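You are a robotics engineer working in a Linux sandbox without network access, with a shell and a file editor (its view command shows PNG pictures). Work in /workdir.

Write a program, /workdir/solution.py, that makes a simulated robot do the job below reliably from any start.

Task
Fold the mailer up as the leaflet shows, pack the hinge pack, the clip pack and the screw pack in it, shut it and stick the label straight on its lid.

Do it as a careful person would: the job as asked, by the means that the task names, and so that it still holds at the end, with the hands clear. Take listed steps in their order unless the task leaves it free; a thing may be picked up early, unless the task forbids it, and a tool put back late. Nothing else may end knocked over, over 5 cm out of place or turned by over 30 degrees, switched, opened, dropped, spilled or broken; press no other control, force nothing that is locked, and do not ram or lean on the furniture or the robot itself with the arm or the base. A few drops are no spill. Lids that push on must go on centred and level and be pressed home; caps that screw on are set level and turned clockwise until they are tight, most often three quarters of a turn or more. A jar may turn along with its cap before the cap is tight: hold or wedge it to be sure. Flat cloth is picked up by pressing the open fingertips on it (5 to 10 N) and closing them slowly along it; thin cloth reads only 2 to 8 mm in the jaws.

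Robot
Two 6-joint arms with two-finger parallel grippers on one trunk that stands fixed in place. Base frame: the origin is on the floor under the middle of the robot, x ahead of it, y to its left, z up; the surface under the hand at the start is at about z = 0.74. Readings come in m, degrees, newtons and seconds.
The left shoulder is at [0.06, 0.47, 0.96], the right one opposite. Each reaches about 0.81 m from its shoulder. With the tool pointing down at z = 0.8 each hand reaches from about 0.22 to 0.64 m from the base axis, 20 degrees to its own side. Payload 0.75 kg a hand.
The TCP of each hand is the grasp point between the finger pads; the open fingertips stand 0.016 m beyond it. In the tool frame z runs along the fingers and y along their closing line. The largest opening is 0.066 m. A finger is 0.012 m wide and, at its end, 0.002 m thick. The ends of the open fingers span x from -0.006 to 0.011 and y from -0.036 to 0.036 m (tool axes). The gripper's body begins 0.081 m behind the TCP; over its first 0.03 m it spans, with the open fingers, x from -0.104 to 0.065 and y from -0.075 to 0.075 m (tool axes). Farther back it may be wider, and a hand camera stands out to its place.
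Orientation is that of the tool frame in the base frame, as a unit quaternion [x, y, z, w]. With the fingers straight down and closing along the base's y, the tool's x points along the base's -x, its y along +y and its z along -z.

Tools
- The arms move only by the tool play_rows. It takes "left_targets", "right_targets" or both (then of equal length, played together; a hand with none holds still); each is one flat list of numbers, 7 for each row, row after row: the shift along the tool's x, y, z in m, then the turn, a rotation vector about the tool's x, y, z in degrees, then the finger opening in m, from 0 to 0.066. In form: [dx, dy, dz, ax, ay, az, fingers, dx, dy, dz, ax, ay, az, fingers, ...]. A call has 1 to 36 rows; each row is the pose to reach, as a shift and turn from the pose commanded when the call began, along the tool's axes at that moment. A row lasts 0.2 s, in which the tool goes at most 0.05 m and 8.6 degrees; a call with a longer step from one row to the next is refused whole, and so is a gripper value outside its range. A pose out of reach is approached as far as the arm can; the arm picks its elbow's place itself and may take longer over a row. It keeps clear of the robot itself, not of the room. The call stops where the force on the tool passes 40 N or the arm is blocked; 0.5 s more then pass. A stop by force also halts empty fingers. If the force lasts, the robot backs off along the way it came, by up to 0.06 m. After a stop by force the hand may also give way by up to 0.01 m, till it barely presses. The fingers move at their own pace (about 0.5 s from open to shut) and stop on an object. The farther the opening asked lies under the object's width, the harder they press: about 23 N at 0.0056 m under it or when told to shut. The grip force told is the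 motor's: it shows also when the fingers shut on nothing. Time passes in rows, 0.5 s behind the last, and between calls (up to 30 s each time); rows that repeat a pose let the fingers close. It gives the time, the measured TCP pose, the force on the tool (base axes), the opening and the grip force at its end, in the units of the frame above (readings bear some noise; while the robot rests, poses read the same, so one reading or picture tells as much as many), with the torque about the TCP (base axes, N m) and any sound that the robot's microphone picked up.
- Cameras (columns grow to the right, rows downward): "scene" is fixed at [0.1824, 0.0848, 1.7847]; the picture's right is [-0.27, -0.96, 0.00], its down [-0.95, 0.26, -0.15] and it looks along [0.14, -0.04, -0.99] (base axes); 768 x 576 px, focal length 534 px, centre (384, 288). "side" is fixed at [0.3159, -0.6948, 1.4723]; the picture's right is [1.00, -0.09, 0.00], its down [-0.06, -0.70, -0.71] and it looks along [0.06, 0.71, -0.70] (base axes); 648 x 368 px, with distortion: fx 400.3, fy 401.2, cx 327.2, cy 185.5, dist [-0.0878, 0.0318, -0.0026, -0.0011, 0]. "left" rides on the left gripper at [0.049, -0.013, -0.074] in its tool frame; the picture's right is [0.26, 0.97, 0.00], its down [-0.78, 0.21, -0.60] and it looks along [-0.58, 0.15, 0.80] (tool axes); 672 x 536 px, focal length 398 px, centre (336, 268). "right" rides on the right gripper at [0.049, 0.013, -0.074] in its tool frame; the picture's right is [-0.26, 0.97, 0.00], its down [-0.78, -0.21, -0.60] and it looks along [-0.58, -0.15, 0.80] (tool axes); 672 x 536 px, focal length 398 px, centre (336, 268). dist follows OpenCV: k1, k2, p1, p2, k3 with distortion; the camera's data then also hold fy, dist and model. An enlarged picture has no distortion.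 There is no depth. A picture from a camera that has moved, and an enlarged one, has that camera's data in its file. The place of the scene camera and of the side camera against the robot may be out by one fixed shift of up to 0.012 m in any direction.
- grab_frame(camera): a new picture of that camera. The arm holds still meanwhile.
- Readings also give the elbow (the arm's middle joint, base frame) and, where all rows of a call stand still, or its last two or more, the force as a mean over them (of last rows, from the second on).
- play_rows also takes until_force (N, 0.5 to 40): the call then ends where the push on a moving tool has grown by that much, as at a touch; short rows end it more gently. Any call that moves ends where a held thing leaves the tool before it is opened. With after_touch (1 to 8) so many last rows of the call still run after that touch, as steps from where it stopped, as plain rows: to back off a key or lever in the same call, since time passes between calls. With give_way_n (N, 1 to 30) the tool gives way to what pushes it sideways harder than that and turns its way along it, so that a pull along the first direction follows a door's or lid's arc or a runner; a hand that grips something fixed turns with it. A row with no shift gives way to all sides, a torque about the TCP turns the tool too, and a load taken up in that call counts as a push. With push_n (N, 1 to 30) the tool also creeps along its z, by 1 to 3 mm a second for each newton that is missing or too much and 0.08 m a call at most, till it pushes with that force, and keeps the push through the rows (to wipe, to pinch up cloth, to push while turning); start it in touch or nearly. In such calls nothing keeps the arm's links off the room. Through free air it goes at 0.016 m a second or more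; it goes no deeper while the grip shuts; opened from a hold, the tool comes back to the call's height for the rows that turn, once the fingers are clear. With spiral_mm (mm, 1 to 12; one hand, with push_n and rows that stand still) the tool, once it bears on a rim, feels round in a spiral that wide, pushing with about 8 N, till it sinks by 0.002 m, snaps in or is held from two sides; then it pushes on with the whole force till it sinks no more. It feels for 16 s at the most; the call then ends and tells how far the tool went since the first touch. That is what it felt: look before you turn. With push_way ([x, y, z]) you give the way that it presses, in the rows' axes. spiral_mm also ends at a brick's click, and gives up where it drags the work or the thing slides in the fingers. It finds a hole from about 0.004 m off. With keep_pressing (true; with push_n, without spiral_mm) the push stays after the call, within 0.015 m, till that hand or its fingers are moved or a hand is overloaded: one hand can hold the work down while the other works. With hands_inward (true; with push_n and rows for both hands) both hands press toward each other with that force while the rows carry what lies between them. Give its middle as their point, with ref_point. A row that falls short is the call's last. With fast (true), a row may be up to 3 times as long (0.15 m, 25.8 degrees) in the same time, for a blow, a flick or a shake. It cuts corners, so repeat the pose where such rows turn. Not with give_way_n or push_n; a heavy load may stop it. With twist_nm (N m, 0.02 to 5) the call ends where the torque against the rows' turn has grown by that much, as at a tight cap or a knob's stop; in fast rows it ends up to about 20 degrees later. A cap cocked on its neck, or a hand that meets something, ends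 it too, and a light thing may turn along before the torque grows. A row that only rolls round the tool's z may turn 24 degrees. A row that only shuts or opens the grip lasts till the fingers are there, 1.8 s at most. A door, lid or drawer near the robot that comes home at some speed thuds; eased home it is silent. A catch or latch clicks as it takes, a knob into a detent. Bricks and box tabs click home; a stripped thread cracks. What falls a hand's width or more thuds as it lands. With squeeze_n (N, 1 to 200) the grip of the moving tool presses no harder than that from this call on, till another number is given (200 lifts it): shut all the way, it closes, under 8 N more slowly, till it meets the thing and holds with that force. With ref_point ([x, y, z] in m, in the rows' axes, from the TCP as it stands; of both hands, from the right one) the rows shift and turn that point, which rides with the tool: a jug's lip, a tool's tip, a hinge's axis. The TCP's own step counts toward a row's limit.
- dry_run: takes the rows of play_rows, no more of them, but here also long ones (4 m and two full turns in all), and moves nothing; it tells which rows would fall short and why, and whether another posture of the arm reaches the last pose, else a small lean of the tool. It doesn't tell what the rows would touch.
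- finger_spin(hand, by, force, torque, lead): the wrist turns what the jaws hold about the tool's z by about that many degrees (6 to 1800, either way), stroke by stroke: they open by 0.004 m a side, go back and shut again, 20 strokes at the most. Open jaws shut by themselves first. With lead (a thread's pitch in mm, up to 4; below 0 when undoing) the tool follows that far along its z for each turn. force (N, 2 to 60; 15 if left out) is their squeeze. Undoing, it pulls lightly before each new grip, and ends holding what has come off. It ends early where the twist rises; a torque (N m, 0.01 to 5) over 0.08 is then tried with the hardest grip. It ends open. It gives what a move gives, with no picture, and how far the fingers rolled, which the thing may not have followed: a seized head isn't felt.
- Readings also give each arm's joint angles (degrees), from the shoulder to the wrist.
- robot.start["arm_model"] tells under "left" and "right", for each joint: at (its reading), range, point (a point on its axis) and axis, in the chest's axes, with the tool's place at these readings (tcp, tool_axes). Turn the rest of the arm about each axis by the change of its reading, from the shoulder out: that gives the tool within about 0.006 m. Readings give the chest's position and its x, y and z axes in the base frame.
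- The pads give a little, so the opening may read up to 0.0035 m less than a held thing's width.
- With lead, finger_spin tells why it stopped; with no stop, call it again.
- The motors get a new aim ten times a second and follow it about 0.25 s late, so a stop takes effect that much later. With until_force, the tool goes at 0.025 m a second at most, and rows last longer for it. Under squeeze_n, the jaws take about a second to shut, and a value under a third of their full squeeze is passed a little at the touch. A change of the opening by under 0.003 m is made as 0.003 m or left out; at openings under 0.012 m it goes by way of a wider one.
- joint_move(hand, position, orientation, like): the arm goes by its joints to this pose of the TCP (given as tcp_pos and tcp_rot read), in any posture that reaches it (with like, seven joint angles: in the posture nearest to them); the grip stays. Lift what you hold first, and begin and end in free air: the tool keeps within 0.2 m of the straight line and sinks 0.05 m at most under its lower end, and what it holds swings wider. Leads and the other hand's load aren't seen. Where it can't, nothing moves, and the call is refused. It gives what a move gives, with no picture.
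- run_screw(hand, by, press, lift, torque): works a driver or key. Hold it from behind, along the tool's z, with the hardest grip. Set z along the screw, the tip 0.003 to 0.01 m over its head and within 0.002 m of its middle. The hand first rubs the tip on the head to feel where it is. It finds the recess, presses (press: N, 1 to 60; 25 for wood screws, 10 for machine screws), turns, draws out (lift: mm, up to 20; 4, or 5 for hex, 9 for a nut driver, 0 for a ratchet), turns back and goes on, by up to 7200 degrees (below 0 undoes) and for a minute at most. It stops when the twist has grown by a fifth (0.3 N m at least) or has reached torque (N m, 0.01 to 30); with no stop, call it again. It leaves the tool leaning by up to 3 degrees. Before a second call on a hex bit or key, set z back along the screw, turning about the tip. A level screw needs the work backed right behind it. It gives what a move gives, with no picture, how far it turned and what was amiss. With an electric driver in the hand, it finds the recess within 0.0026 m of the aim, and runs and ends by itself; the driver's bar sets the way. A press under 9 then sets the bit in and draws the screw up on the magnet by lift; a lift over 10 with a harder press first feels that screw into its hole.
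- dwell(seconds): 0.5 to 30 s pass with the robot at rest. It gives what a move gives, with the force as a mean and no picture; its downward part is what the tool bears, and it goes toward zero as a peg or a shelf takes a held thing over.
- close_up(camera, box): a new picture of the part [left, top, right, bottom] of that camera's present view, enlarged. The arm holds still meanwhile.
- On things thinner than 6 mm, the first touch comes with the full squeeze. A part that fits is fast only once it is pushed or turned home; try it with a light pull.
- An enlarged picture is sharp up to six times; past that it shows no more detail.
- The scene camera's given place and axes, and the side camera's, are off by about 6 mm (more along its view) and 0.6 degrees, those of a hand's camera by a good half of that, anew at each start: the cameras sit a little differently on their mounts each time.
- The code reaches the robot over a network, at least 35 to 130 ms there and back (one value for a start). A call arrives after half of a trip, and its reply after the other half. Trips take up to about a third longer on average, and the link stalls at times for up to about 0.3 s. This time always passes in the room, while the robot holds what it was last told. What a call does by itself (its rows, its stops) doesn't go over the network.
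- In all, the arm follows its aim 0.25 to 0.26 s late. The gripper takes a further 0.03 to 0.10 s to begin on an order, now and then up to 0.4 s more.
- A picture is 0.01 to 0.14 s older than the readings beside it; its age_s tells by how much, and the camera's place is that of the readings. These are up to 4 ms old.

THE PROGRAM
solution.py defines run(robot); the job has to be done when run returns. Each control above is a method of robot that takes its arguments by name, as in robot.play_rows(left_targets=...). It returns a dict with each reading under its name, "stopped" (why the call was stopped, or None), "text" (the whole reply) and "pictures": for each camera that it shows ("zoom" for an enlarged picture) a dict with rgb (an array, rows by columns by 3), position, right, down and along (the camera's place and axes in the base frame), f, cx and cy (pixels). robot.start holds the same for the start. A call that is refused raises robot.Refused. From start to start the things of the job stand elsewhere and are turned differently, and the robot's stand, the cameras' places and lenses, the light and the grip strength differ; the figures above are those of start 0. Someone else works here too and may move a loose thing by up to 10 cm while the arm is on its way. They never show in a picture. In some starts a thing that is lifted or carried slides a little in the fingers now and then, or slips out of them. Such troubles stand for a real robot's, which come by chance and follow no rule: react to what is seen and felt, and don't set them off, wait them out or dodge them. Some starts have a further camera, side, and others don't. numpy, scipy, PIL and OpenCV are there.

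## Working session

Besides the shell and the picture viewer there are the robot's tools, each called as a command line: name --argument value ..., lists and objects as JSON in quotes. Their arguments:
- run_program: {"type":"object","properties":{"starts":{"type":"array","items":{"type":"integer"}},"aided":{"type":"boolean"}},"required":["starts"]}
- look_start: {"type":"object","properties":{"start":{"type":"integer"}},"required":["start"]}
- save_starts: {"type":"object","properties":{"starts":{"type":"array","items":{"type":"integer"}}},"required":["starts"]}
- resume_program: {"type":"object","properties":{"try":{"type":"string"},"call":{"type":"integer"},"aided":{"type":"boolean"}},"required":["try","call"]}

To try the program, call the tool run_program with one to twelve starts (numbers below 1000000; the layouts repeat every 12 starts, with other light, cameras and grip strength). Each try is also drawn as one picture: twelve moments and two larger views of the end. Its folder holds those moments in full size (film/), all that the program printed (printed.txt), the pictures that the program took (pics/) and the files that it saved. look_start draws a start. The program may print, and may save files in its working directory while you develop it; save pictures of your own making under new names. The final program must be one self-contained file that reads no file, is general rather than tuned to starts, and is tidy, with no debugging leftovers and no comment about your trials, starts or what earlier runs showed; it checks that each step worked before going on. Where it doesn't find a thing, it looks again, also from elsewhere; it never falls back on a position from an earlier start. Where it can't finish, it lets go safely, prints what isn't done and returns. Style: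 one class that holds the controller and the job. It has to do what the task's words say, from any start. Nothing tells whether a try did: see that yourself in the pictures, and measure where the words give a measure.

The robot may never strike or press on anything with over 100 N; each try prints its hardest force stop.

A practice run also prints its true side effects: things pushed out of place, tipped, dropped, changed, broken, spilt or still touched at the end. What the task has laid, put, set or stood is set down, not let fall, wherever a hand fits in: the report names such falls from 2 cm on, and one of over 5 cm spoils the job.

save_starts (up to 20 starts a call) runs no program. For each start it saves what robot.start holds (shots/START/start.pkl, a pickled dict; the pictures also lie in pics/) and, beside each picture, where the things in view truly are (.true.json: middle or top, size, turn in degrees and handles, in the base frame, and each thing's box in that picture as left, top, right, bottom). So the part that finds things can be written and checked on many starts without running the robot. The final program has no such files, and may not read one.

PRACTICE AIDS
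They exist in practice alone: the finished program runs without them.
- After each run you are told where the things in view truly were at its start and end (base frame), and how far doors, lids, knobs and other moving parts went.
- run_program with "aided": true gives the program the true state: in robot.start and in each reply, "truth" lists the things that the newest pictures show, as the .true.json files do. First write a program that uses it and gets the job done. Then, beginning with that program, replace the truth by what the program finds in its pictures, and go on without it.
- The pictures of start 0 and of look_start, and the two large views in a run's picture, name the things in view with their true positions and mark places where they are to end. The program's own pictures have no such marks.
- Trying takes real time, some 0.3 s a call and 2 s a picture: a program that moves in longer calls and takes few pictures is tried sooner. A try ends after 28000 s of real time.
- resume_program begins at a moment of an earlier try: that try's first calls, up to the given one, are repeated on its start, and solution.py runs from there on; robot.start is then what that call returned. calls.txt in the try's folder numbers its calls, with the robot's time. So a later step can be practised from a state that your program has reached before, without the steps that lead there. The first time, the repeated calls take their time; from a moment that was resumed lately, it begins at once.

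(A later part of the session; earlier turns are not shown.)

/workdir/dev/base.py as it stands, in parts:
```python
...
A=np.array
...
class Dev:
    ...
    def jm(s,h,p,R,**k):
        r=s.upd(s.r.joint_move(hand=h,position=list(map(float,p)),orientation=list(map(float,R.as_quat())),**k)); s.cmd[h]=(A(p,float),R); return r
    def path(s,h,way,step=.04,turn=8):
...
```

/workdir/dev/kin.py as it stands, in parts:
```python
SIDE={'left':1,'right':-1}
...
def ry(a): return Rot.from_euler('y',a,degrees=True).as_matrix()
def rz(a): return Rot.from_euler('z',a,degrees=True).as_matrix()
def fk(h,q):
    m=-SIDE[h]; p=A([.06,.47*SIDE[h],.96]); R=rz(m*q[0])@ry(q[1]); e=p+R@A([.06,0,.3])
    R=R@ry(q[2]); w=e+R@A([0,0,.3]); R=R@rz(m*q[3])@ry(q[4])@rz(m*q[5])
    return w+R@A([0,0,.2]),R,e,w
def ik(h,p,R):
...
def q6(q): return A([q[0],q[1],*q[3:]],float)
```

View /workdir/tmp/a.png

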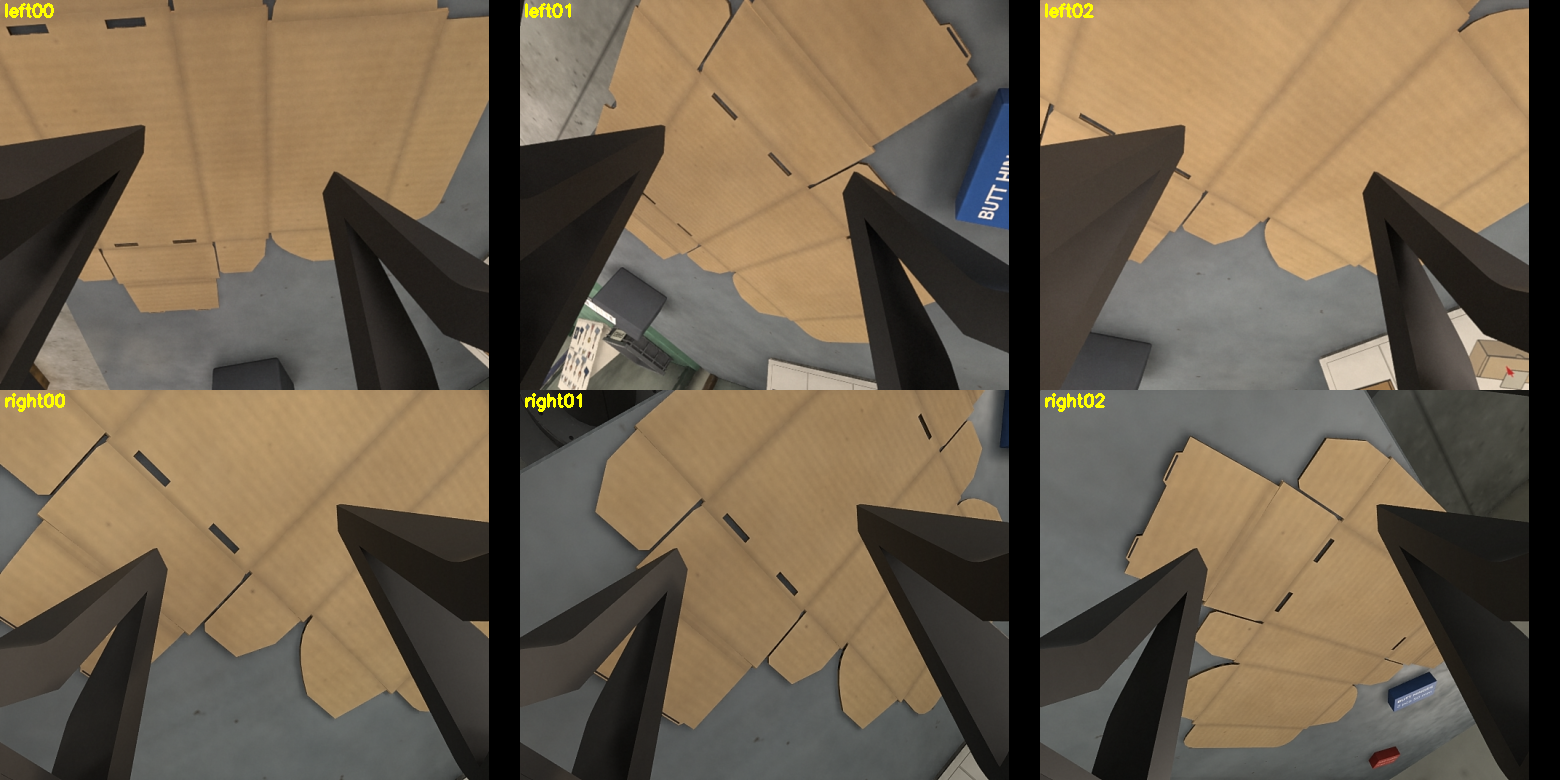

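```bash
cd /workdir; cat > dev/vis.py <<'E'
from scipy.optimize import least_squares
from scipy.ndimage import map_coordinates
HALF=[(0,-98),(6,-99.5),(10,-104),(11.5,-109),(95.5,-109),(95.5,-107.3),(119.5,-105.5),(145,-91.5),(145,-60.5),(140.5,-56.5),(98,-56.5),(98,-54),(104,-55.3),(153.3,-55.3),(153.3,-51.8),(160.5,-51.5),(212.7,-48.5),(212.7,-39),(215.7,-36.5),(215.7,-20),(212.7,-17.5),
 (212.7,17.5),(215.7,20),(215.7,36.5),(212.7,39),(212.7,48.5),(160.5,51.5),(153.3,51.8),(153.3,55.3),(104,55.3),(98,54),(98,56.5),(140.5,56.5),(145,60.5),(145,91.5),(119.5,105.5),(95.5,107.3),(95.5,109),(87.5,109),(87.5,111),(99,114),(108,120.5),(116.5,130),(126,143),(132.7,155),(132.7,190.5),(87.5,206),(87.5,213),(82,213),(82,238),(80.5,246),(75.5,253.5),(68.5,258.5),(60,260.5),(0,260.5)]
OUT=A(HALF+[(-x,y) for x,y in HALF[-2:0:-1]])/1000
SLOTS=[A([(x-2.2,y-11),(x-2.2,y+11),(x+2.2,y+11),(x+2.2,y-11)])/1000 for x in(-91.3,91.3) for y in(-28,28)]
def edge_pts(step=.004):
    P=[];N=[];I=[]
    for k,poly in enumerate([OUT]+SLOTS):
        for i,(a,b) in enumerate(zip(poly,np.roll(poly,-1,0))):
            L=np.linalg.norm(b-a); m=(a+b)/2
            if L<.008 or (.097<abs(m[0])<.146 and .053<abs(m[1])<.058) or (abs(m[0])>.214): continue
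            t=(b-a)/L
            for u in np.linspace(.002,L-.002,max(2,int(L/step))): P.append(a+t*u); N.append((t[1],-t[0])); I.append(k*1000+i)
    return np.c_[A(P),np.zeros(len(P))],np.c_[A(N),np.zeros(len(P))],A(I)
EP,EN,EI=edge_pts()
def cardness(rgb):
    x=cv2.GaussianBlur(rgb.astype(np.float32),(0,0),.7); return x[...,0]-x[...,2],x
def camRT(c):
    R=np.c_[c['right'],c['down'],c['along']]; u,_,v=np.linalg.svd(R); return u@v,A(c['position'],float)
def pr(c,R,p,P):
    q=(P-p)@R; z=np.maximum(q[...,2],1e-3); return np.stack([c['cx']+c['f']*q[...,0]/z,c['cy']+c['f']*q[...,1]/z],-1)
def fit_cam(c,R,p,ranges=(40,25,14,8,4,3,3),mask=None,draw=None):
    """camera pose (R,p) in the blank frame, z=0 the card's top"""
    g,x=cardness(c['rgb']); hh,ww=g.shape
    for rg in ranges:
        a=pr(c,R,p,EP); b=pr(c,R,p,EP+EN*.001); t=pr(c,R,p,EP+np.cross([0,0,1],EN)*.001)-a
        n=np.c_[t[:,1],-t[:,0]]; n/=np.linalg.norm(n,axis=1)[:,None]+1e-9; n*=np.sign(((b-a)*n).sum(1))[:,None]
        s=np.arange(-rg-3,rg+3.01,.5); S=a[:,None]+n[:,None]*s[None,:,None]
        ok=(a[:,0]>4)&(a[:,0]<ww-4)&(a[:,1]>4)&(a[:,1]<hh-4)&(((EP-p)@R)[:,2]>.02)
        if rg>8: ok&=EI<1000
        co=[S[...,1]-.5,S[...,0]-.5]
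        v=map_coordinates(g,co,order=1,mode='nearest')
        dv=(v[:,:-4]-v[:,4:]); sc=s[2:-2]
        if mask is not None: dv=dv*(map_coordinates(mask,co,order=0,mode='nearest')[:,2:-2]==0)
        j=np.argmax(dv[:,1:-1]*(1-.3*(sc[1:-1]/(rg+1))**2),1)+1; i=np.arange(len(j)); y0,y1,y2=dv[i,j-1],dv[i,j],dv[i,j+1]
        off=sc[j]+.5*np.clip((y0-y2)/(2*(y0-2*y1+y2)-1e-9),-1,1)
        ok&=(y1>.25*np.percentile(g,80))&(abs(off)<rg)
        Q=(a+n*off[:,None])[ok]; nn=n[ok]; P=EP[ok]; facing=((p-P)*EN[ok]).sum(1)>0
        w=np.where(facing,.3,1.)
        def res(x): return w*((pr(c,Rot.from_rotvec(x[:3]).as_matrix()@R,p+x[3:],P)-Q)*nn).sum(1)
        o=least_squares(res,np.zeros(6),loss='cauchy',f_scale=max(rg/6,.4)); R=Rot.from_rotvec(o.x[:3]).as_matrix()@R; p=p+o.x[3:]
    r=o.fun/w; J=o.jac; cov=np.linalg.pinv(J.T@J)*.25
    if draw:
        im=c['rgb'][:,:,::-1].copy()
        for poly in [OUT]+SLOTS: cv2.polylines(im,[np.round((pr(c,R,p,np.c_[poly,0*poly[:,0]])-.5)*16).clip(-1e5,1e5).astype(np.int32)],True,(0,255,0),1,cv2.LINE_AA,4)
        cv2.imwrite(draw,im)
    return R,p,dict(n=int((abs(r)<1).sum()),med=float(np.median(abs(r))),cov=cov,r=r,ok=ok,facing=facing)
E
cat > tmp/cal.py <<'E'
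exec(open('dev/base.py').read()+open('dev/kin.py').read()+open('dev/vis.py').read())
import glob,sys
D=sys.argv[1]
def load(n):
    c=pickle.load(open(f'{D}/{n}.pkl','rb')); c['rgb']=cv2.imread(f'{D}/{n}.png')[:,:,::-1]; return c
c=load('blank'); m=[t for t in c['read']['truth'] if t['name']=='mailer'][0] if 'truth' in c['read'] else None
B=rz(-81); b=A([.342,.010,.743])
R,p=camRT(c); R2,p2,i=fit_cam(c,B.T@R,B.T@(p-b),draw='tmp/f_blank.png'); print('scene',i['n'],i['med'],(B@p2+b-p)*1000,Rot.from_matrix(B@R2@R.T).as_rotvec(degrees=True))
out=[]
for h in H:
    ims=[load(f'{h}{k:02d}') for k in range(22)]
    mask=(np.max([im['rgb'][...,0] for im in ims],0)<125).astype(np.uint8); mask=cv2.dilate(cv2.morphologyEx(mask,cv2.MORPH_OPEN,np.ones((5,5))),np.ones((9,9)))
    for k,c in enumerate(ims):
        R,p=camRT(c); R2,p2,i=fit_cam(c,B.T@R,B.T@(p-b),mask=mask,draw=f'tmp/f_{h}{k:02d}.png'); R2=B@R2; p2=B@p2+b
        rd=c['read']; tp=A(rd[h+'_tcp_pos']); TR=Rot.from_quat(rd[h+'_tcp_rot']).as_matrix()
        dR=R2@R.T; tcp=p2+dR@(tp-p); q=q6(rd[h+'_joint angles']); f=fk(h,q)
        print(h,k,i['n'],round(i['med'],2),'dtcp',np.round((tcp-tp)*1000,1),'drot',np.round(Rot.from_matrix(dR).as_rotvec(degrees=True),1),'tool',np.round(TR.T@Rot.from_matrix(dR).as_rotvec(degrees=True),1),'q',np.round(q),'fk',np.round((f[0]-tp)*1000,1))
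        out.append(dict(h=h,q=q,tp=tp,TR=TR,tcp=tcp,R=dR@TR,n=i['n'],med=i['med'],cmd=pickle.load(open(f'{D}/{h}{k:02d}.cmd','rb'))))
pickle.dump(out,open('tmp/cal.pkl','wb'))
E
python3 tmp/cal.py runs/004_start11
```

```text
scene 360 0.3737009281996817 [34.2682 -2.7749 -4.3966] [-0.3057  0.9915  0.3461]
left 0 145 0.24 dtcp [-1.6 -1.6 -1.8] drot [-1.9 -1.4  4.1] tool [-1.8 -1.5 -4.1] q [ 46.  40.  66.  -0.  74. -57.] fk [ 0.2 -0.  -0.6]
left 1 176 0.18 dtcp [-1.9  1.7 -3. ] drot [ 0.5 -0.1  4.4] tool [-1.4 -1.4 -4. ] q [ 35.  18. 114.  36.  50. -48.] fk [ 0.2 -0.1 -0.2]
left 2 101 0.16 dtcp [-5.3 -1.1 -1.9] drot [-2.3 -1.3  4.1] tool [ 0.  -2.6 -4.1] q [ 52.  49.  53.   0.  80. -10.] fk [-0.3 -0.5 -0.6]
left 3 143 0.33 dtcp [ 0.8 -6.7 -0. ] drot [-1.5 -1.6  4.3] tool [-1.5  2.  -4.1] q [  46.   56.   42.    4.   82. -139.] fk [ 0.2  0.2 -1.2]
left 4 123 0.18 dtcp [-6.1 -0.4 -4.6] drot [2.4 1.2 3.6] tool [-0.9 -1.6 -4.1] q [ 30.  49.  74.  54.  79. -26.] fk [ 0.2 -0.3 -0.5]
left 5 122 0.32 dtcp [-4.6 -0.9 -0.6] drot [1.1 1.4 4.2] tool [ 0.6 -1.8 -4.2] q [ 42.  20. 123.  76.  35.  17.] fk [ 0.4 -0.7 -0.6]
left 6 177 0.26 dtcp [-5.2 -0.4 -1. ] drot [0.3 0.8 4.5] tool [ 0.  -1.9 -4.2] q [ 49.  22. 115.  58.  32.  -4.] fk [-0.2 -0.2 -0.7]
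left 7 165 0.3 dtcp [ -7.1 -10.4   7.8] drot [-4.1  1.7  2.6] tool [ 0.5  2.8 -4.3] q [ 62.  22. 105. -10.  16. 154.] fk [ 0.5 -0.1 -0.2]
left 8 105 0.2 dtcp [-3.8 -1.5 -0.6] drot [1.7 2.  3.7] tool [ 1.5 -1.8 -4. ] q [ 43.  20. 123.  93.  37.  44.] fk [ 0.  -0.8 -0.4]
left 9 157 0.23 dtcp [-0.8 -1.6 -2.1] drot [-1.6 -1.4  4.2] tool [-2.1 -1.  -4.1] q [ 43.  41.  60.   2.  78. -69.] fk [ 0.5 -0.5 -0.6]
left 10 131 0.21 dtcp [ -6.9 -10.1   0.1] drot [-2.3 -1.   4.2] tool [ 2.1  1.6 -4.1] q [ 59.  44.  58.   3.  78. 119.] fk [-0.1 -0.1 -0.2]
left 11 193 0.32 dtcp [-12.4 -12.5   0.1] drot [-4.4  2.3  1.2] tool [-1.   2.6 -4.2] q [  75.   19.  108.  -58.   39. -162.] fk [-0.4 -0.5 -0.3]
left 12 153 0.18 dtcp [-4.6 -2.4 -0.2] drot [-1.7 -0.6  4.3] tool [-0.2 -2.1 -4.1] q [ 55.  25.  94.   7.  56. -12.] fk [-0.6 -0.5 -0.8]
left 13 99 0.32 dtcp [ 0.6 -7.8 -0.2] drot [-1.4 -2.   4. ] tool [-1.1  2.3 -3.9] q [  45.   44.   63.    1.   73. -146.] fk [ 0.1 -0.4 -0.4]
left 14 96 0.3 dtcp [-5.4 -1.1 -0.8] drot [0.9 1.1 4.3] tool [ 1.4 -2.  -3.9] q [ 52.  20. 122.  89.  24.  30.] fk [ 0.3 -0.2 -0.6]
left 15 96 0.31 dtcp [ 1.1 -6.9  0.9] drot [-2.1 -1.8  3.9] tool [-1.7  1.9 -4. ] q [  47.   36.   80.   -3.   60. -133.] fk [-0.1 -0.2 -0.6]
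left 16 104 0.32 dtcp [-0.3 -9.3  3.3] drot [-2.5 -0.7  3.9] tool [-0.9  2.3 -4. ] q [  51.   40.   74.    2.   51. -159.] fk [ 0.3 -0.6 -0.5]
left 17 120 0.17 dtcp [ 0.7 -4.6  0.3] drot [-2.2 -1.   3.9] tool [-2.3 -0.1 -4. ] q [ 53.  39.  70.  -1.  67. -92.] fk [ 0.8  0.3 -0.8]
left 18 132 0.24 dtcp [-6.5 -8.7  2.2] drot [-2.3 -0.   4.3] tool [ 2.3  0.9 -4.2] q [56. 41. 70.  8. 59. 97.] fk [ 0.8 -0.4 -0.7]
left 19 259 0.29 dtcp [ 3.  -3.4  1.8] drot [-2.5 -0.8  3.8] tool [-2.2  0.4 -4. ] q [  34.   12.  111.    4.   36. -106.] fk [ 0.4 -0.5 -0. ]
left 20 111 0.14 dtcp [-0.5 -5.9  2.6] drot [-3.2 -0.6  3.3] tool [-2.3 -0.6 -4. ] q [ 54.  22. 108. -16.  39. -80.] fk [ 0.6  0.  -0.4]
left 21 208 0.24 dtcp [-3.8  0.7 -2.5] drot [0.4 0.5 4.4] tool [-0.6 -1.8 -4. ] q [ 39.  15. 117.  47.  44. -22.] fk [-0.2 -0.2 -0.9]
right 0 95 0.19 dtcp [ 0.  -2.1 12.3] drot [ 1.4  3.7 -1.8] tool [-0.8  3.4  2.7] q [43. 36. 85. 26. 56. 46.] fk [-0.   0.6 -0.4]
right 1 164 0.34 dtcp [ 2.2 -1.9 12.7] drot [ 2.2  3.2 -2.1] tool [-2.2  2.3  3.1] q [ 41.  22. 112.  48.  41.  17.] fk [ 0.4  0.6 -0.2]
right 2 236 0.25 dtcp [ 0.1 -4.6  9.2] drot [ 2.   3.7 -2.3] tool [-4.  -0.6  2.7] q [ 41.  19. 109.  18.  52. -33.] fk [ 0.6  0.1 -0.4]
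right 3 32 0.18 dtcp [0.7 2.3 9.2] drot [-2.8  1.1 -6.7] tool [-4.  -4.8  3.9] q [  63.   31.  100.  -58.   23. -126.] fk [0.9 0.5 0.3]
right 4 154 0.2 dtcp [ 0.9 -8.8  4.1] drot [-0.9  2.9 -3.6] tool [2.9 1.2 3.6] q [ 71.  25.  99. -24.  40. 108.] fk [ 0.1  0.3 -0.8]
right 5 143 0.22 dtcp [ 2.7 -5.9  8.4] drot [ 1.4  4.  -1.9] tool [-2.4 -3.1  2.6] q [ 49.  29.  94.  18.  53. -76.] fk [ 0.7  0.4 -0.4]
right 6 157 0.28 dtcp [ 8.1 -0.4 15.4] drot [ 2.7  2.4 -2.3] tool [-1.6  2.2  3.3] q [ 47.  20. 123.  93.  31.  21.] fk [ 0.4  0.7 -0.3]
right 7 140 0.34 dtcp [ 1.6 -3.8  8.2] drot [ 0.6  3.8 -1.5] tool [2.  1.2 3.4] q [49. 31. 86. 26. 34. 95.] fk [ 0.2  0.3 -0.3]
right 8 157 0.22 dtcp [ 1.8 -7.3  7.9] drot [ 1.   4.1 -2.1] tool [-3.1 -2.7  2.3] q [ 52.  35.  83.   3.  61. -66.] fk [0.5 0.5 0.2]
right 9 22 0.31 dtcp [  8.6 -60.6 -48.9] drot [ 15.1 -17.3   5.4] tool [ 5.8 22.8  2.3] q [ 69.  35.  97. -69.  36. -86.] fk [ 0.7  0.3 -0. ]
right 10 195 0.23 dtcp [-0.6 -7.3  6.9] drot [ 1.6  4.1 -1.9] tool [-4.3 -1.   2.1] q [ 46.  27.  86.   2.  65. -37.] fk [ 0.4  0.7 -0.1]
right 11 112 0.23 dtcp [ 2.9 -2.5 12.7] drot [ 0.8  4.1 -1.3] tool [3.3 1.8 2.3] q [ 53.  42.  65.  17.  65. 125.] fk [-0.2  0.5 -1.1]
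right 12 165 0.24 dtcp [ 0.3 -8.7  6.2] drot [-0.3  3.4 -2.6] tool [1.6 2.2 3.3] q [67. 30. 93. -2. 39. 88.] fk [-0.1  0.5 -0.4]
right 13 199 0.28 dtcp [ 0.5 -6.6  7.2] drot [ 2.   4.  -1.7] tool [-3.8 -2.   2.2] q [ 41.  31.  84.   9.  62. -52.] fk [ 0.2 -0.2 -0.8]
right 14 169 0.2 dtcp [-0.9 -9.2  7.2] drot [ 0.5  3.9 -2.5] tool [-3.6  1.1  2.7] q [59. 27. 94. -3. 54. -9.] fk [ 0.5  0.5 -0.1]
right 15 145 0.23 dtcp [ 1.3 -2.7  8.7] drot [ 0.8  4.1 -0.9] tool [ 3.8 -0.6  1.8] q [ 46.  50.  52.  10.  69. 154.] fk [0.3 0.6 0.1]
right 16 158 0.14 dtcp [ 5.1 -5.2 13.6] drot [ 2.8  3.3 -1.1] tool [-3.5  1.8  2.2] q [38. 41. 79. 51. 58.  5.] fk [ 0.1  0.1 -0.8]
right 17 180 0.22 dtcp [ 0.6 -5.2 10.3] drot [ 1.7  3.8 -2.1] tool [-3.9  0.1  2.6] q [ 50.  20. 106.  25.  53. -18.] fk [-0.3  0.2 -0.3]
right 18 159 0.21 dtcp [ 1.  -6.6  9.9] drot [ 2.   3.8 -1. ] tool [-3.7  1.5  1.8] q [45. 38. 74. 23. 65.  1.] fk [ 0.3 -0.1 -0.3]
right 19 241 0.3 dtcp [  3.2 -11.2   3.9] drot [ 0.3  3.5 -3.3] tool [-2.7 -1.5  3.6] q [ 51.  13. 119. -18.  31. -69.] fk [ 0.6  0.1 -0.5]
right 20 120 0.13 dtcp [-0.6 -3.3 10. ] drot [-0.2  4.  -1.6] tool [3.5 1.8 1.6] q [ 66.  45.  57.  -2.  78. 125.] fk [-0.5  0.5 -0.6]
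right 21 90 0.23 dtcp [ 0.9 -6.3  3.4] drot [ 0.   4.4 -2.2] tool [4.1 0.1 2.7] q [ 54.  51.  54.  -8.  61. 137.] fk [ 0.4 -0.5 -1. ]
```

```bash
cd /workdir; cat >> dev/kin.py <<'E'
def chain(h,q):
    """joint axes and points, tcp, R"""
    m=-SIDE[h]; p=A([.06,.47*SIDE[h],.96]); R0=rz(m*q[0]); R1=R0@ry(q[1]); e=p+R1@A([.06,0,.3])
    R2=R1@ry(q[2]); w=e+R2@A([0,0,.3]); R3=R2@rz(m*q[3]); R4=R3@ry(q[4]); R=R4@rz(m*q[5])
    return A([[0,0,m],R0[:,1],R0[:,1],m*R2[:,2],R3[:,1],m*R[:,2]]),A([p,p,e,w,w,w]),w+.2*R[:,2],R
def gravity(h,q):
    ax,pt,t,R=chain(h,q); e,w=pt[2],pt[3]
    ms=[(1,.80,pt[1]+(e-pt[1])*.7),(2,.55,e+(w-e)*.6),(4,.15,w+R[:,2]*.045),(5,.42,w+R@A([-.034,0,.095])),(5,.17,w+R@A([-.01,0,.15]))]
    return A([sum(ax[j]@np.cross(c-pt[j],[0,0,-9.81*m]) for k,m,c in ms if k>=j) for j in range(6)])
E
cat > tmp/cal2.py <<'E'
exec(open('dev/base.py').read()+open('dev/kin.py').read()+open('dev/vis.py').read())
D=pickle.load(open('tmp/cal.pkl','rb')); D=[d for d in D if d['n']>60]
CAM={h:A([.049,-.013*SIDE[h],-.074]) for h in H}
for h in H:
  dd=[d for d in D if d['h']==h]
  for mode in ('off','off+cam','off+cam+grav','off+cam+grav+sign','off+cam+grav+sign+base'):
    def res(x):
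        r=[]
        for d in dd:
            g=gravity(h,d['q']); dq=x[:6].copy()
            if 'grav' in mode: dq+=x[12:18]*g
            if 'sign' in mode: dq+=x[18:24]*np.tanh(g/.03)
            t0,R0,_,_=fk(h,d['q']); t,R,_,_=fk(h,d['q']+dq); t=d['tp']+t-t0; R=R@R0.T@d['TR']
            if 'cam' in mode: t=t+R@x[6:9]/1000; R=R@Rot.from_rotvec(x[9:12],degrees=True).as_matrix()
            t=t+x[24:27]/1000*([1,1,1] if 'base' in mode else [.1,.1,.02])
            r+=[*(t-d['tcp'])*1000,*Rot.from_matrix(R@d['R'].T).as_rotvec(degrees=True)*3]
        return np.r_[r,x*.1]
    o=least_squares(res,np.zeros(27),loss='soft_l1'); r=o.fun[:-27].reshape(-1,6)
    print(h,mode,'rms',np.round(np.sqrt((r**2).mean(0))/[1,1,1,3,3,3],2)); print('    off',np.round(o.x[:6],2),'cam',np.round(o.x[6:12],2),'g',np.round(o.x[12:18],2),'s',np.round(o.x[18:24],2),np.round(o.x[24:],1))
  print('lag (read - cmd), gravity')
  for d in dd[:10]:
    qc=min(ik(h,*d['cmd']),key=lambda q:abs(q-d['q']).sum()); print(np.round(d['q']-qc,2),np.round(gravity(h,d['q']),2))
E
python3 tmp/cal2.py
```

```text
left off rms [3.07 3.11 1.52 0.28 0.26 0.1 ]
    off [ 0.43  0.2  -0.35 -0.2  -2.14  4.59] cam [-0.  0. -0. -0. -0.  0.] g [ 0.  0. -0.  0. -0.  0.] s [ 0.  0.  0.  0.  0. -0.] [-65.7  22.6  -2.1]
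left off+cam rms [0.55 0.64 0.77 0.19 0.2  0.08]
    off [ 0.41 -0.2   0.06 -0.03 -2.27  2.87] cam [ 4.37  0.77  2.18  0.11  0.12 -1.61] g [ 0. -0. -0.  0.  0.  0.] s [ 0. -0. -0.  0.  0.  0.] [-55.4  21.1   1.4]
left off+cam+grav rms [0.57 0.73 0.66 0.18 0.19 0.08]
    off [ 0.44 -0.49 -0.13  0.01 -2.39  2.66] cam [ 4.29  0.73  2.45  0.15  0.12 -1.83] g [ 0.    0.01  0.19  0.52 -0.38  0.23] s [-0.  0. -0.  0. -0.  0.] [-47.1  15.    0.8]
left off+cam+grav+sign rms [0.56 0.71 0.66 0.19 0.2  0.07]
    off [ 0.43 -0.25 -0.06 -0.   -2.39  2.61] cam [ 4.27  0.75  2.47  0.14  0.12 -1.87] g [-0.    0.01  0.18  0.66 -0.72 -0.85] s [-0.   -0.25 -0.06 -0.04  0.06  0.1 ] [-47.7  14.5   0.8]
left off+cam+grav+sign+base rms [0.57 0.5  0.71 0.16 0.19 0.08]
    off [ 0.34  0.11 -0.15  0.02 -2.4   2.63] cam [ 4.15  0.92  3.44  0.14  0.14 -1.75] g [-0.   -0.02  0.08  0.58 -0.52 -0.26] s [-0.    0.11 -0.15 -0.04  0.07  0.05] [-6.6  2.7  2.8]
lag (read - cmd), gravity
[-0.2   0.49  1.08  0.11 -0.03  0.36] [ 0.    7.47  3.11 -0.12  0.09 -0.  ]
[ 0.34  1.6  -0.15 -0.33  0.12 -0.54] [ 0.    5.25  2.5  -0.27  0.    0.06]
[-0.13  0.52  1.15  0.04 -0.13 -0.46] [ 0.    8.04  3.22 -0.03  0.14  0.  ]
[ 0.27  0.97  0.44 -0.06  0.29  0.49] [ 0.    8.13  3.02 -0.15 -0.11 -0.01]
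[ 0.41  2.13 -0.15 -0.71 -0.09 -0.43] [ 0.    7.51  2.68 -0.48 -0.23  0.13]
[-0.32  1.72 -0.37 -0.54  0.08 -0.35] [ 0.    5.09  2.18 -0.16 -0.13  0.07]
[-0.27  0.49  0.83  0.13  0.07  0.47] [ 0.    5.56  2.5  -0.14  0.07  0.09]
[-0.47  1.18  0.69  1.01  0.5  -1.36] [0.   5.87 2.82 0.1  0.3  0.06]
[ 0.52  1.61 -0.23 -0.67 -0.38  0.81] [ 0.    5.1   2.18 -0.21 -0.29  0.01]
[ 0.08  0.71  0.87  0.25 -0.16  0.28] [ 0.    7.57  3.16 -0.17  0.07 -0.  ]
right off rms [1.96 2.53 1.53 0.4  0.28 0.17]
    off [-0.96 -1.13  0.54  3.69  2.4  -0.22] cam [-0. -0. -0. -0.  0.  0.] g [-0. -0.  0.  0. -0. -0.] s [ 0. -0. -0. -0.  0. -0.] [ 71.3 -19.1   5. ]
right off+cam rms [0.75 0.62 1.14 0.26 0.21 0.18]
    off [-1.3   0.03 -0.28  3.8   2.38 -0.58] cam [ 3.38 -0.61 -6.05 -0.06 -0.3  -0.1 ] g [ 0.  0. -0.  0. -0. -0.] s [-0. -0. -0. -0.  0.  0.] [39.9 -0.6  0.4]
right off+cam+grav rms [0.66 0.63 1.18 0.26 0.19 0.18]
    off [-1.33 -0.34  0.48  3.82  2.46 -0.58] cam [ 3.37 -0.65 -5.8  -0.07 -0.29 -0.15] g [-0.    0.06 -0.28  0.07 -0.22  0.96] s [ 0.  0. -0. -0. -0. -0.] [37.6 -0.5  0. ]
right off+cam+grav+sign rms [0.68 0.61 1.17 0.26 0.19 0.18]
    off [-1.33 -0.16  0.21  3.81  2.45 -0.68] cam [ 3.29 -0.68 -5.73 -0.06 -0.3  -0.05] g [-0.    0.05 -0.27  0.66 -0.69  1.78] s [ 0.   -0.16  0.21 -0.12  0.1  -0.04] [36.6 -1.4  0. ]
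right off+cam+grav+sign+base rms [0.71 0.72 1.14 0.23 0.16 0.17]
    off [-1.07 -0.39  0.23  3.81  2.41 -0.54] cam [ 3.21 -0.5  -5.92 -0.09 -0.34  0.06] g [-0.    0.07 -0.16  0.65 -0.91  1.28] s [-0.   -0.39  0.23 -0.09  0.13 -0.03] [ 6.3 -0.5 -1.4]
lag (read - cmd), gravity
[-0.06  0.54  0.95 -0.2   0.12 -0.6 ] [ 0.    6.95  2.85 -0.11  0.11  0.04]
[ 0.25  1.79 -0.18 -0.19  0.17  0.41] [ 0.    5.61  2.54 -0.16  0.06  0.08]
[ 0.19  1.76  0.8   0.21 -0.09  0.21] [ 0.    5.44  2.62 -0.18  0.1   0.03]
[-0.2   1.89  0.64 -0.14  0.13  0.06] [0.   6.07 2.81 0.28 0.11 0.05]
[ 0.2   0.68  0.75 -0.21 -0.1   0.38] [ 0.    6.32  2.76 -0.26  0.06  0.  ]
[ 0.28  1.68 -0.14 -0.31  0.14 -0.63] [ 0.    5.15  2.3  -0.15 -0.21  0.06]
[-0.43  0.65  0.9   0.74  0.2  -1.16] [ 0.    6.85  3.09 -0.04  0.27  0.06]
[-0.26  0.61  0.78 -0.21 -0.05  0.56] [ 0.    6.87  2.88 -0.15  0.08 -0.  ]
[ 0.37  1.97  0.78 -0.4  -0.14 -0.59] [ 0.    6.49  3.03 -0.1   0.14  0.  ]
[-0.19  0.64  1.03 -0.31 -0.35 -0.27] [ 0.    7.49  3.02 -0.07  0.   -0.01]
```

```bash
cd /workdir; cat > tmp/fing.py <<'E'
exec(open('dev/base.py').read()+open('dev/kin.py').read()+open('dev/vis.py').read())
D='runs/004_start11'
def load(n):
    c=pickle.load(open(f'{D}/{n}.pkl','rb')); c['rgb']=cv2.imread(f'{D}/{n}.png')[:,:,::-1]; return c
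cam={'left':[4.3,.77,2.3,.11,.12,-1.7],'right':[3.38,-.61,-6.0,-.06,-.3,-.1]}
rows=[]
for h,n in (('left','left02'),('right','right00')):
    c=load(n); rd=c['read']; tp=A(rd[h+'_tcp_pos']); TR=Rot.from_quat(rd[h+'_tcp_rot']).as_matrix(); R,p=camRT(c)
    Rc=TR.T@R; pc=TR.T@(p-tp); print(h,pc,Rc.T,c['f'],rd[h+'_opening'])
    x=A(cam[h]); E=Rot.from_rotvec(x[3:],degrees=True).as_matrix()
    row=[]
    for sy in (-1,1):
        P=A([[xx,sy*yy,.016] for xx,yy in((-.004,.033),(.008,.033),(.008,.035),(-.004,.035))])
        a=pr(c,Rc,pc,P); b=pr(c,E@Rc,E@pc+x[:3]/1000,P)
        o=np.round(a.mean(0)).astype(int)-50; im=cv2.resize(c['rgb'][o[1]:o[1]+100,o[0]:o[0]+100,::-1],None,fx=4,fy=4,interpolation=cv2.INTER_CUBIC)
        im=(255*(im/255.)**.6).astype(np.uint8)
        cv2.polylines(im,[((a-o)*4).astype(np.int32)],True,(0,0,255),1); cv2.polylines(im,[((b-o)*4).astype(np.int32)],True,(0,255,0),1); row.append(im)
    rows+=row
cv2.imwrite('tmp/a.png',np.hstack(rows))
E
python3 tmp/fing.py
```

```text
left [ 0.048  -0.0136 -0.0729] [[ 0.2551  0.9669 -0.0009]
 [-0.7757  0.2041 -0.5972]
 [-0.5773  0.153   0.8021]] 398.5 0.0659
right [ 0.046   0.0128 -0.0751] [[-0.2566  0.9665 -0.0025]
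 [-0.7749 -0.2072 -0.5971]
 [-0.5776 -0.1513  0.8022]] 398.5 0.0659
```

View /workdir/tmp/a.png

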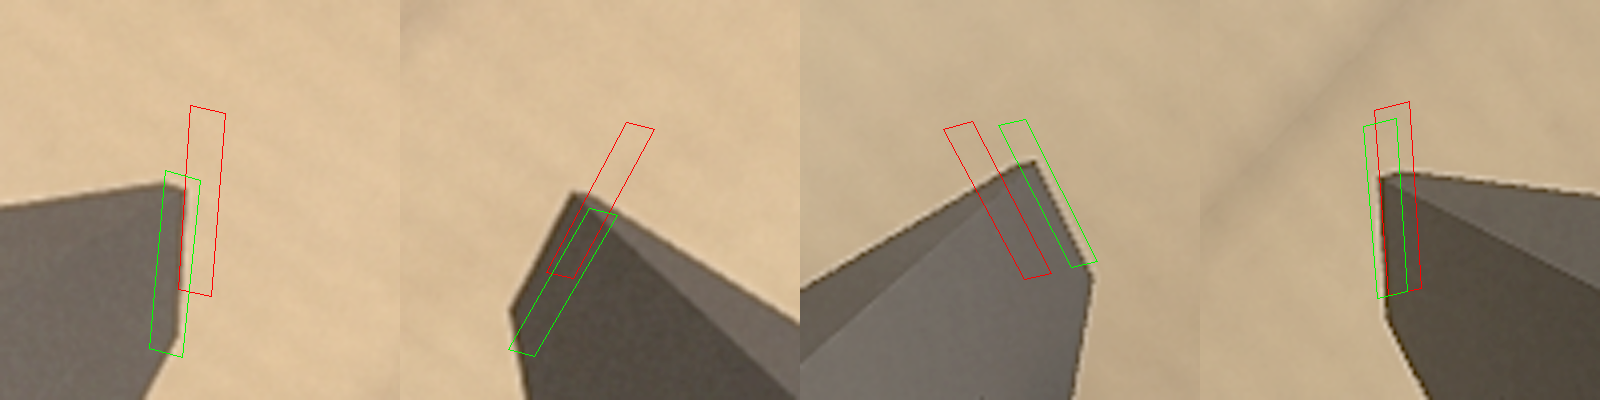

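```bash
cd /workdir; cat > tmp/stiff.py <<'E'
exec(open('dev/base.py').read()+open('dev/kin.py').read())
D='runs/004_start11'; X=[]
for h in H:
  for k in range(22):
    rd=pickle.load(open(f'{D}/{h}{k:02d}.pkl','rb'))['read']; cmd=pickle.load(open(f'{D}/{h}{k:02d}.cmd','rb'))
    q=q6(rd[h+'_joint angles']); qc=min(ik(h,*cmd),key=lambda x:abs(x-q).sum())
    ax,pt,t,R=chain(h,q); tau=A([ax[j]@(np.cross(t-pt[j],rd[h+'_wrist_force'])+rd[h+'_wrist_torque']) for j in range(6)])
    X.append((q-qc,gravity(h,q),tau,q))
lag,g,tau,q=[A(x) for x in zip(*X)]
for j in range(6):
    M=np.c_[np.radians(lag[:,j]),g[:,j]]; c,*_=np.linalg.lstsq(M,tau[:,j],rcond=None); print(j,c,np.std(M@c-tau[:,j]),'tau',np.sort(np.round(tau[:,j],2))[::3])
for j in (1,2,3,4):
    o=np.argsort(g[:,j]); print(j,[(round(float(a),2),round(float(b),2)) for a,b in zip(g[o,j],lag[o,j])])
print(np.sort(np.round(lag[:,0],2)),np.sort(np.round(lag[:,5],2)))
E
python3 tmp/stiff.py
```

```text
0 [27.7491  0.    ] 0.40050026153105495 tau [-1.03 -0.85 -0.58 -0.46 -0.36 -0.2  -0.15 -0.13 -0.04  0.06  0.17  0.2   0.36  0.42  0.61]
1 [10.8109  0.0405] 0.5215718288904282 tau [-1.36 -0.21  0.06  0.25  0.33  0.36  0.43  0.43  0.55  0.66  0.79  0.87  0.92  1.06  1.31]
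2 [163.009   -0.2691] 0.7204725886330698 tau [-1.96 -1.63 -1.37 -1.3  -1.03 -0.87  0.18  0.82  1.37  1.61  1.86  2.04  2.26  2.4   2.65]
3 [-5.81   -0.2357] 0.15731844742383963 tau [-0.31 -0.25 -0.21 -0.13 -0.08 -0.07 -0.05 -0.03 -0.    0.06  0.1   0.13  0.21  0.28  0.32]
4 [-34.2011   1.7973] 1.0891370017738549 tau [-1.58 -1.19 -0.91 -0.79 -0.6  -0.39 -0.06  0.58  0.81  1.02  1.16  1.22  1.56  1.73  2.14]
5 [ 6.8215 -0.0071] 0.05546757298576728 tau [-0.14 -0.12 -0.1  -0.08 -0.08 -0.07 -0.05 -0.01  0.02  0.04  0.07  0.08  0.1   0.1   0.12]
1 [(4.86, 1.67), (5.03, 1.55), (5.09, 1.72), (5.1, 1.61), (5.1, 1.62), (5.15, 1.68), (5.22, 1.81), (5.25, 1.6), (5.44, 1.76), (5.45, 1.78), (5.56, 0.49), (5.61, 1.79), (5.61, 0.39), (5.63, 1.78), (5.87, 1.18), (6.07, 1.89), (6.23, 0.65), (6.32, 0.68), (6.34, 2.03), (6.39, 0.57), (6.49, 1.97), (6.51, 2.01), (6.59, 0.67), (6.76, 0.64), (6.82, 0.6), (6.85, 0.65), (6.87, 0.61), (6.95, 0.54), (7.27, 0.68), (7.29, 2.17), (7.34, 0.52), (7.38, 2.3), (7.43, 0.66), (7.45, 0.65), (7.47, 0.49), (7.49, 0.64), (7.51, 2.13), (7.56, 0.48), (7.57, 0.71), (7.6, 0.71), (7.93, 0.68), (8.02, 0.88), (8.04, 0.52), (8.13, 0.97)]
2 [(2.18, -0.23), (2.18, -0.37), (2.3, -0.12), (2.3, -0.14), (2.5, 0.83), (2.5, -0.15), (2.54, -0.18), (2.56, -0.12), (2.56, 0.9), (2.59, -0.22), (2.61, -0.08), (2.62, 0.8), (2.66, 0.7), (2.67, -0.06), (2.68, -0.15), (2.73, -0.27), (2.76, 0.75), (2.77, 0.96), (2.81, 0.64), (2.82, 0.69), (2.85, 0.95), (2.86, 0.8), (2.87, -0.2), (2.88, 0.78), (2.88, 0.06), (2.89, -0.41), (2.92, 0.75), (2.97, -0.39), (2.98, 0.67), (2.99, 0.85), (3.0, 1.02), (3.01, 0.88), (3.02, 0.44), (3.02, 1.03), (3.03, 0.78), (3.03, 0.17), (3.04, 0.85), (3.05, 0.9), (3.09, 0.9), (3.11, 1.08), (3.12, 0.66), (3.16, 0.87), (3.16, 1.17), (3.22, 1.15)]
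3 [(-0.48, -0.71), (-0.34, -0.82), (-0.27, -0.33), (-0.26, -0.21), (-0.24, -0.31), (-0.21, 0.15), (-0.21, -0.67), (-0.2, 0.14), (-0.19, -0.16), (-0.18, 0.21), (-0.17, 0.25), (-0.16, -0.19), (-0.16, -0.54), (-0.15, -0.21), (-0.15, -0.34), (-0.15, -0.31), (-0.15, -0.06), (-0.14, 0.13), (-0.14, 0.06), (-0.12, 0.11), (-0.11, -0.2), (-0.1, -0.4), (-0.1, 0.06), (-0.09, -0.06), (-0.08, -0.34), (-0.07, -0.02), (-0.07, -0.31), (-0.07, -0.25), (-0.06, -0.31), (-0.04, 0.74), (-0.03, 0.44), (-0.03, 0.04), (-0.02, 0.34), (-0.0, 0.25), (0.06, -0.13), (0.1, 1.01), (0.1, 0.06), (0.15, 0.3), (0.15, -0.11), (0.18, 0.53), (0.2, 0.09), (0.24, 0.42), (0.28, -0.14), (0.35, 0.2)]
4 [(-0.29, -0.38), (-0.23, -0.09), (-0.21, 0.14), (-0.14, 0.17), (-0.14, 0.02), (-0.13, 0.08), (-0.12, 0.28), (-0.12, -0.12), (-0.11, 0.29), (-0.09, 0.04), (-0.08, -0.23), (-0.06, -0.17), (-0.03, -0.05), (0.0, -0.35), (0.0, 0.12), (0.01, 0.24), (0.01, 0.31), (0.04, 0.41), (0.05, -0.04), (0.05, -0.03), (0.06, -0.1), (0.06, 0.65), (0.06, 0.17), (0.07, 0.07), (0.07, -0.16), (0.08, -0.05), (0.09, -0.03), (0.1, -0.17), (0.1, -0.09), (0.11, 0.12), (0.11, 0.33), (0.11, 0.13), (0.14, -0.17), (0.14, -0.13), (0.14, -0.14), (0.14, -0.06), (0.17, -0.14), (0.21, 0.56), (0.21, 0.34), (0.22, 0.14), (0.22, 0.37), (0.24, 0.41), (0.27, 0.2), (0.3, 0.5)]
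[-0.49 -0.47 -0.43 -0.43 -0.41 -0.4  -0.39 -0.39 -0.32 -0.29 -0.29 -0.28 -0.27 -0.26 -0.21 -0.21 -0.2  -0.2  -0.19 -0.15 -0.13 -0.13 -0.13 -0.06 -0.06  0.08  0.1   0.13  0.19  0.2   0.25  0.27  0.28
  0.33  0.34  0.34  0.37  0.37  0.38  0.38  0.41  0.47  0.49  0.52] [-1.36 -1.16 -0.73 -0.66 -0.63 -0.6  -0.59 -0.58 -0.56 -0.54 -0.54 -0.51 -0.49 -0.46 -0.46 -0.43 -0.43 -0.35 -0.32 -0.29 -0.27 -0.04 -0.03  0.06  0.21  0.25  0.28  0.28  0.28  0.36  0.36  0.38  0.39
  0.41  0.41  0.47  0.49  0.56  0.59  0.63  0.69  0.78  0.81  0.86]
```

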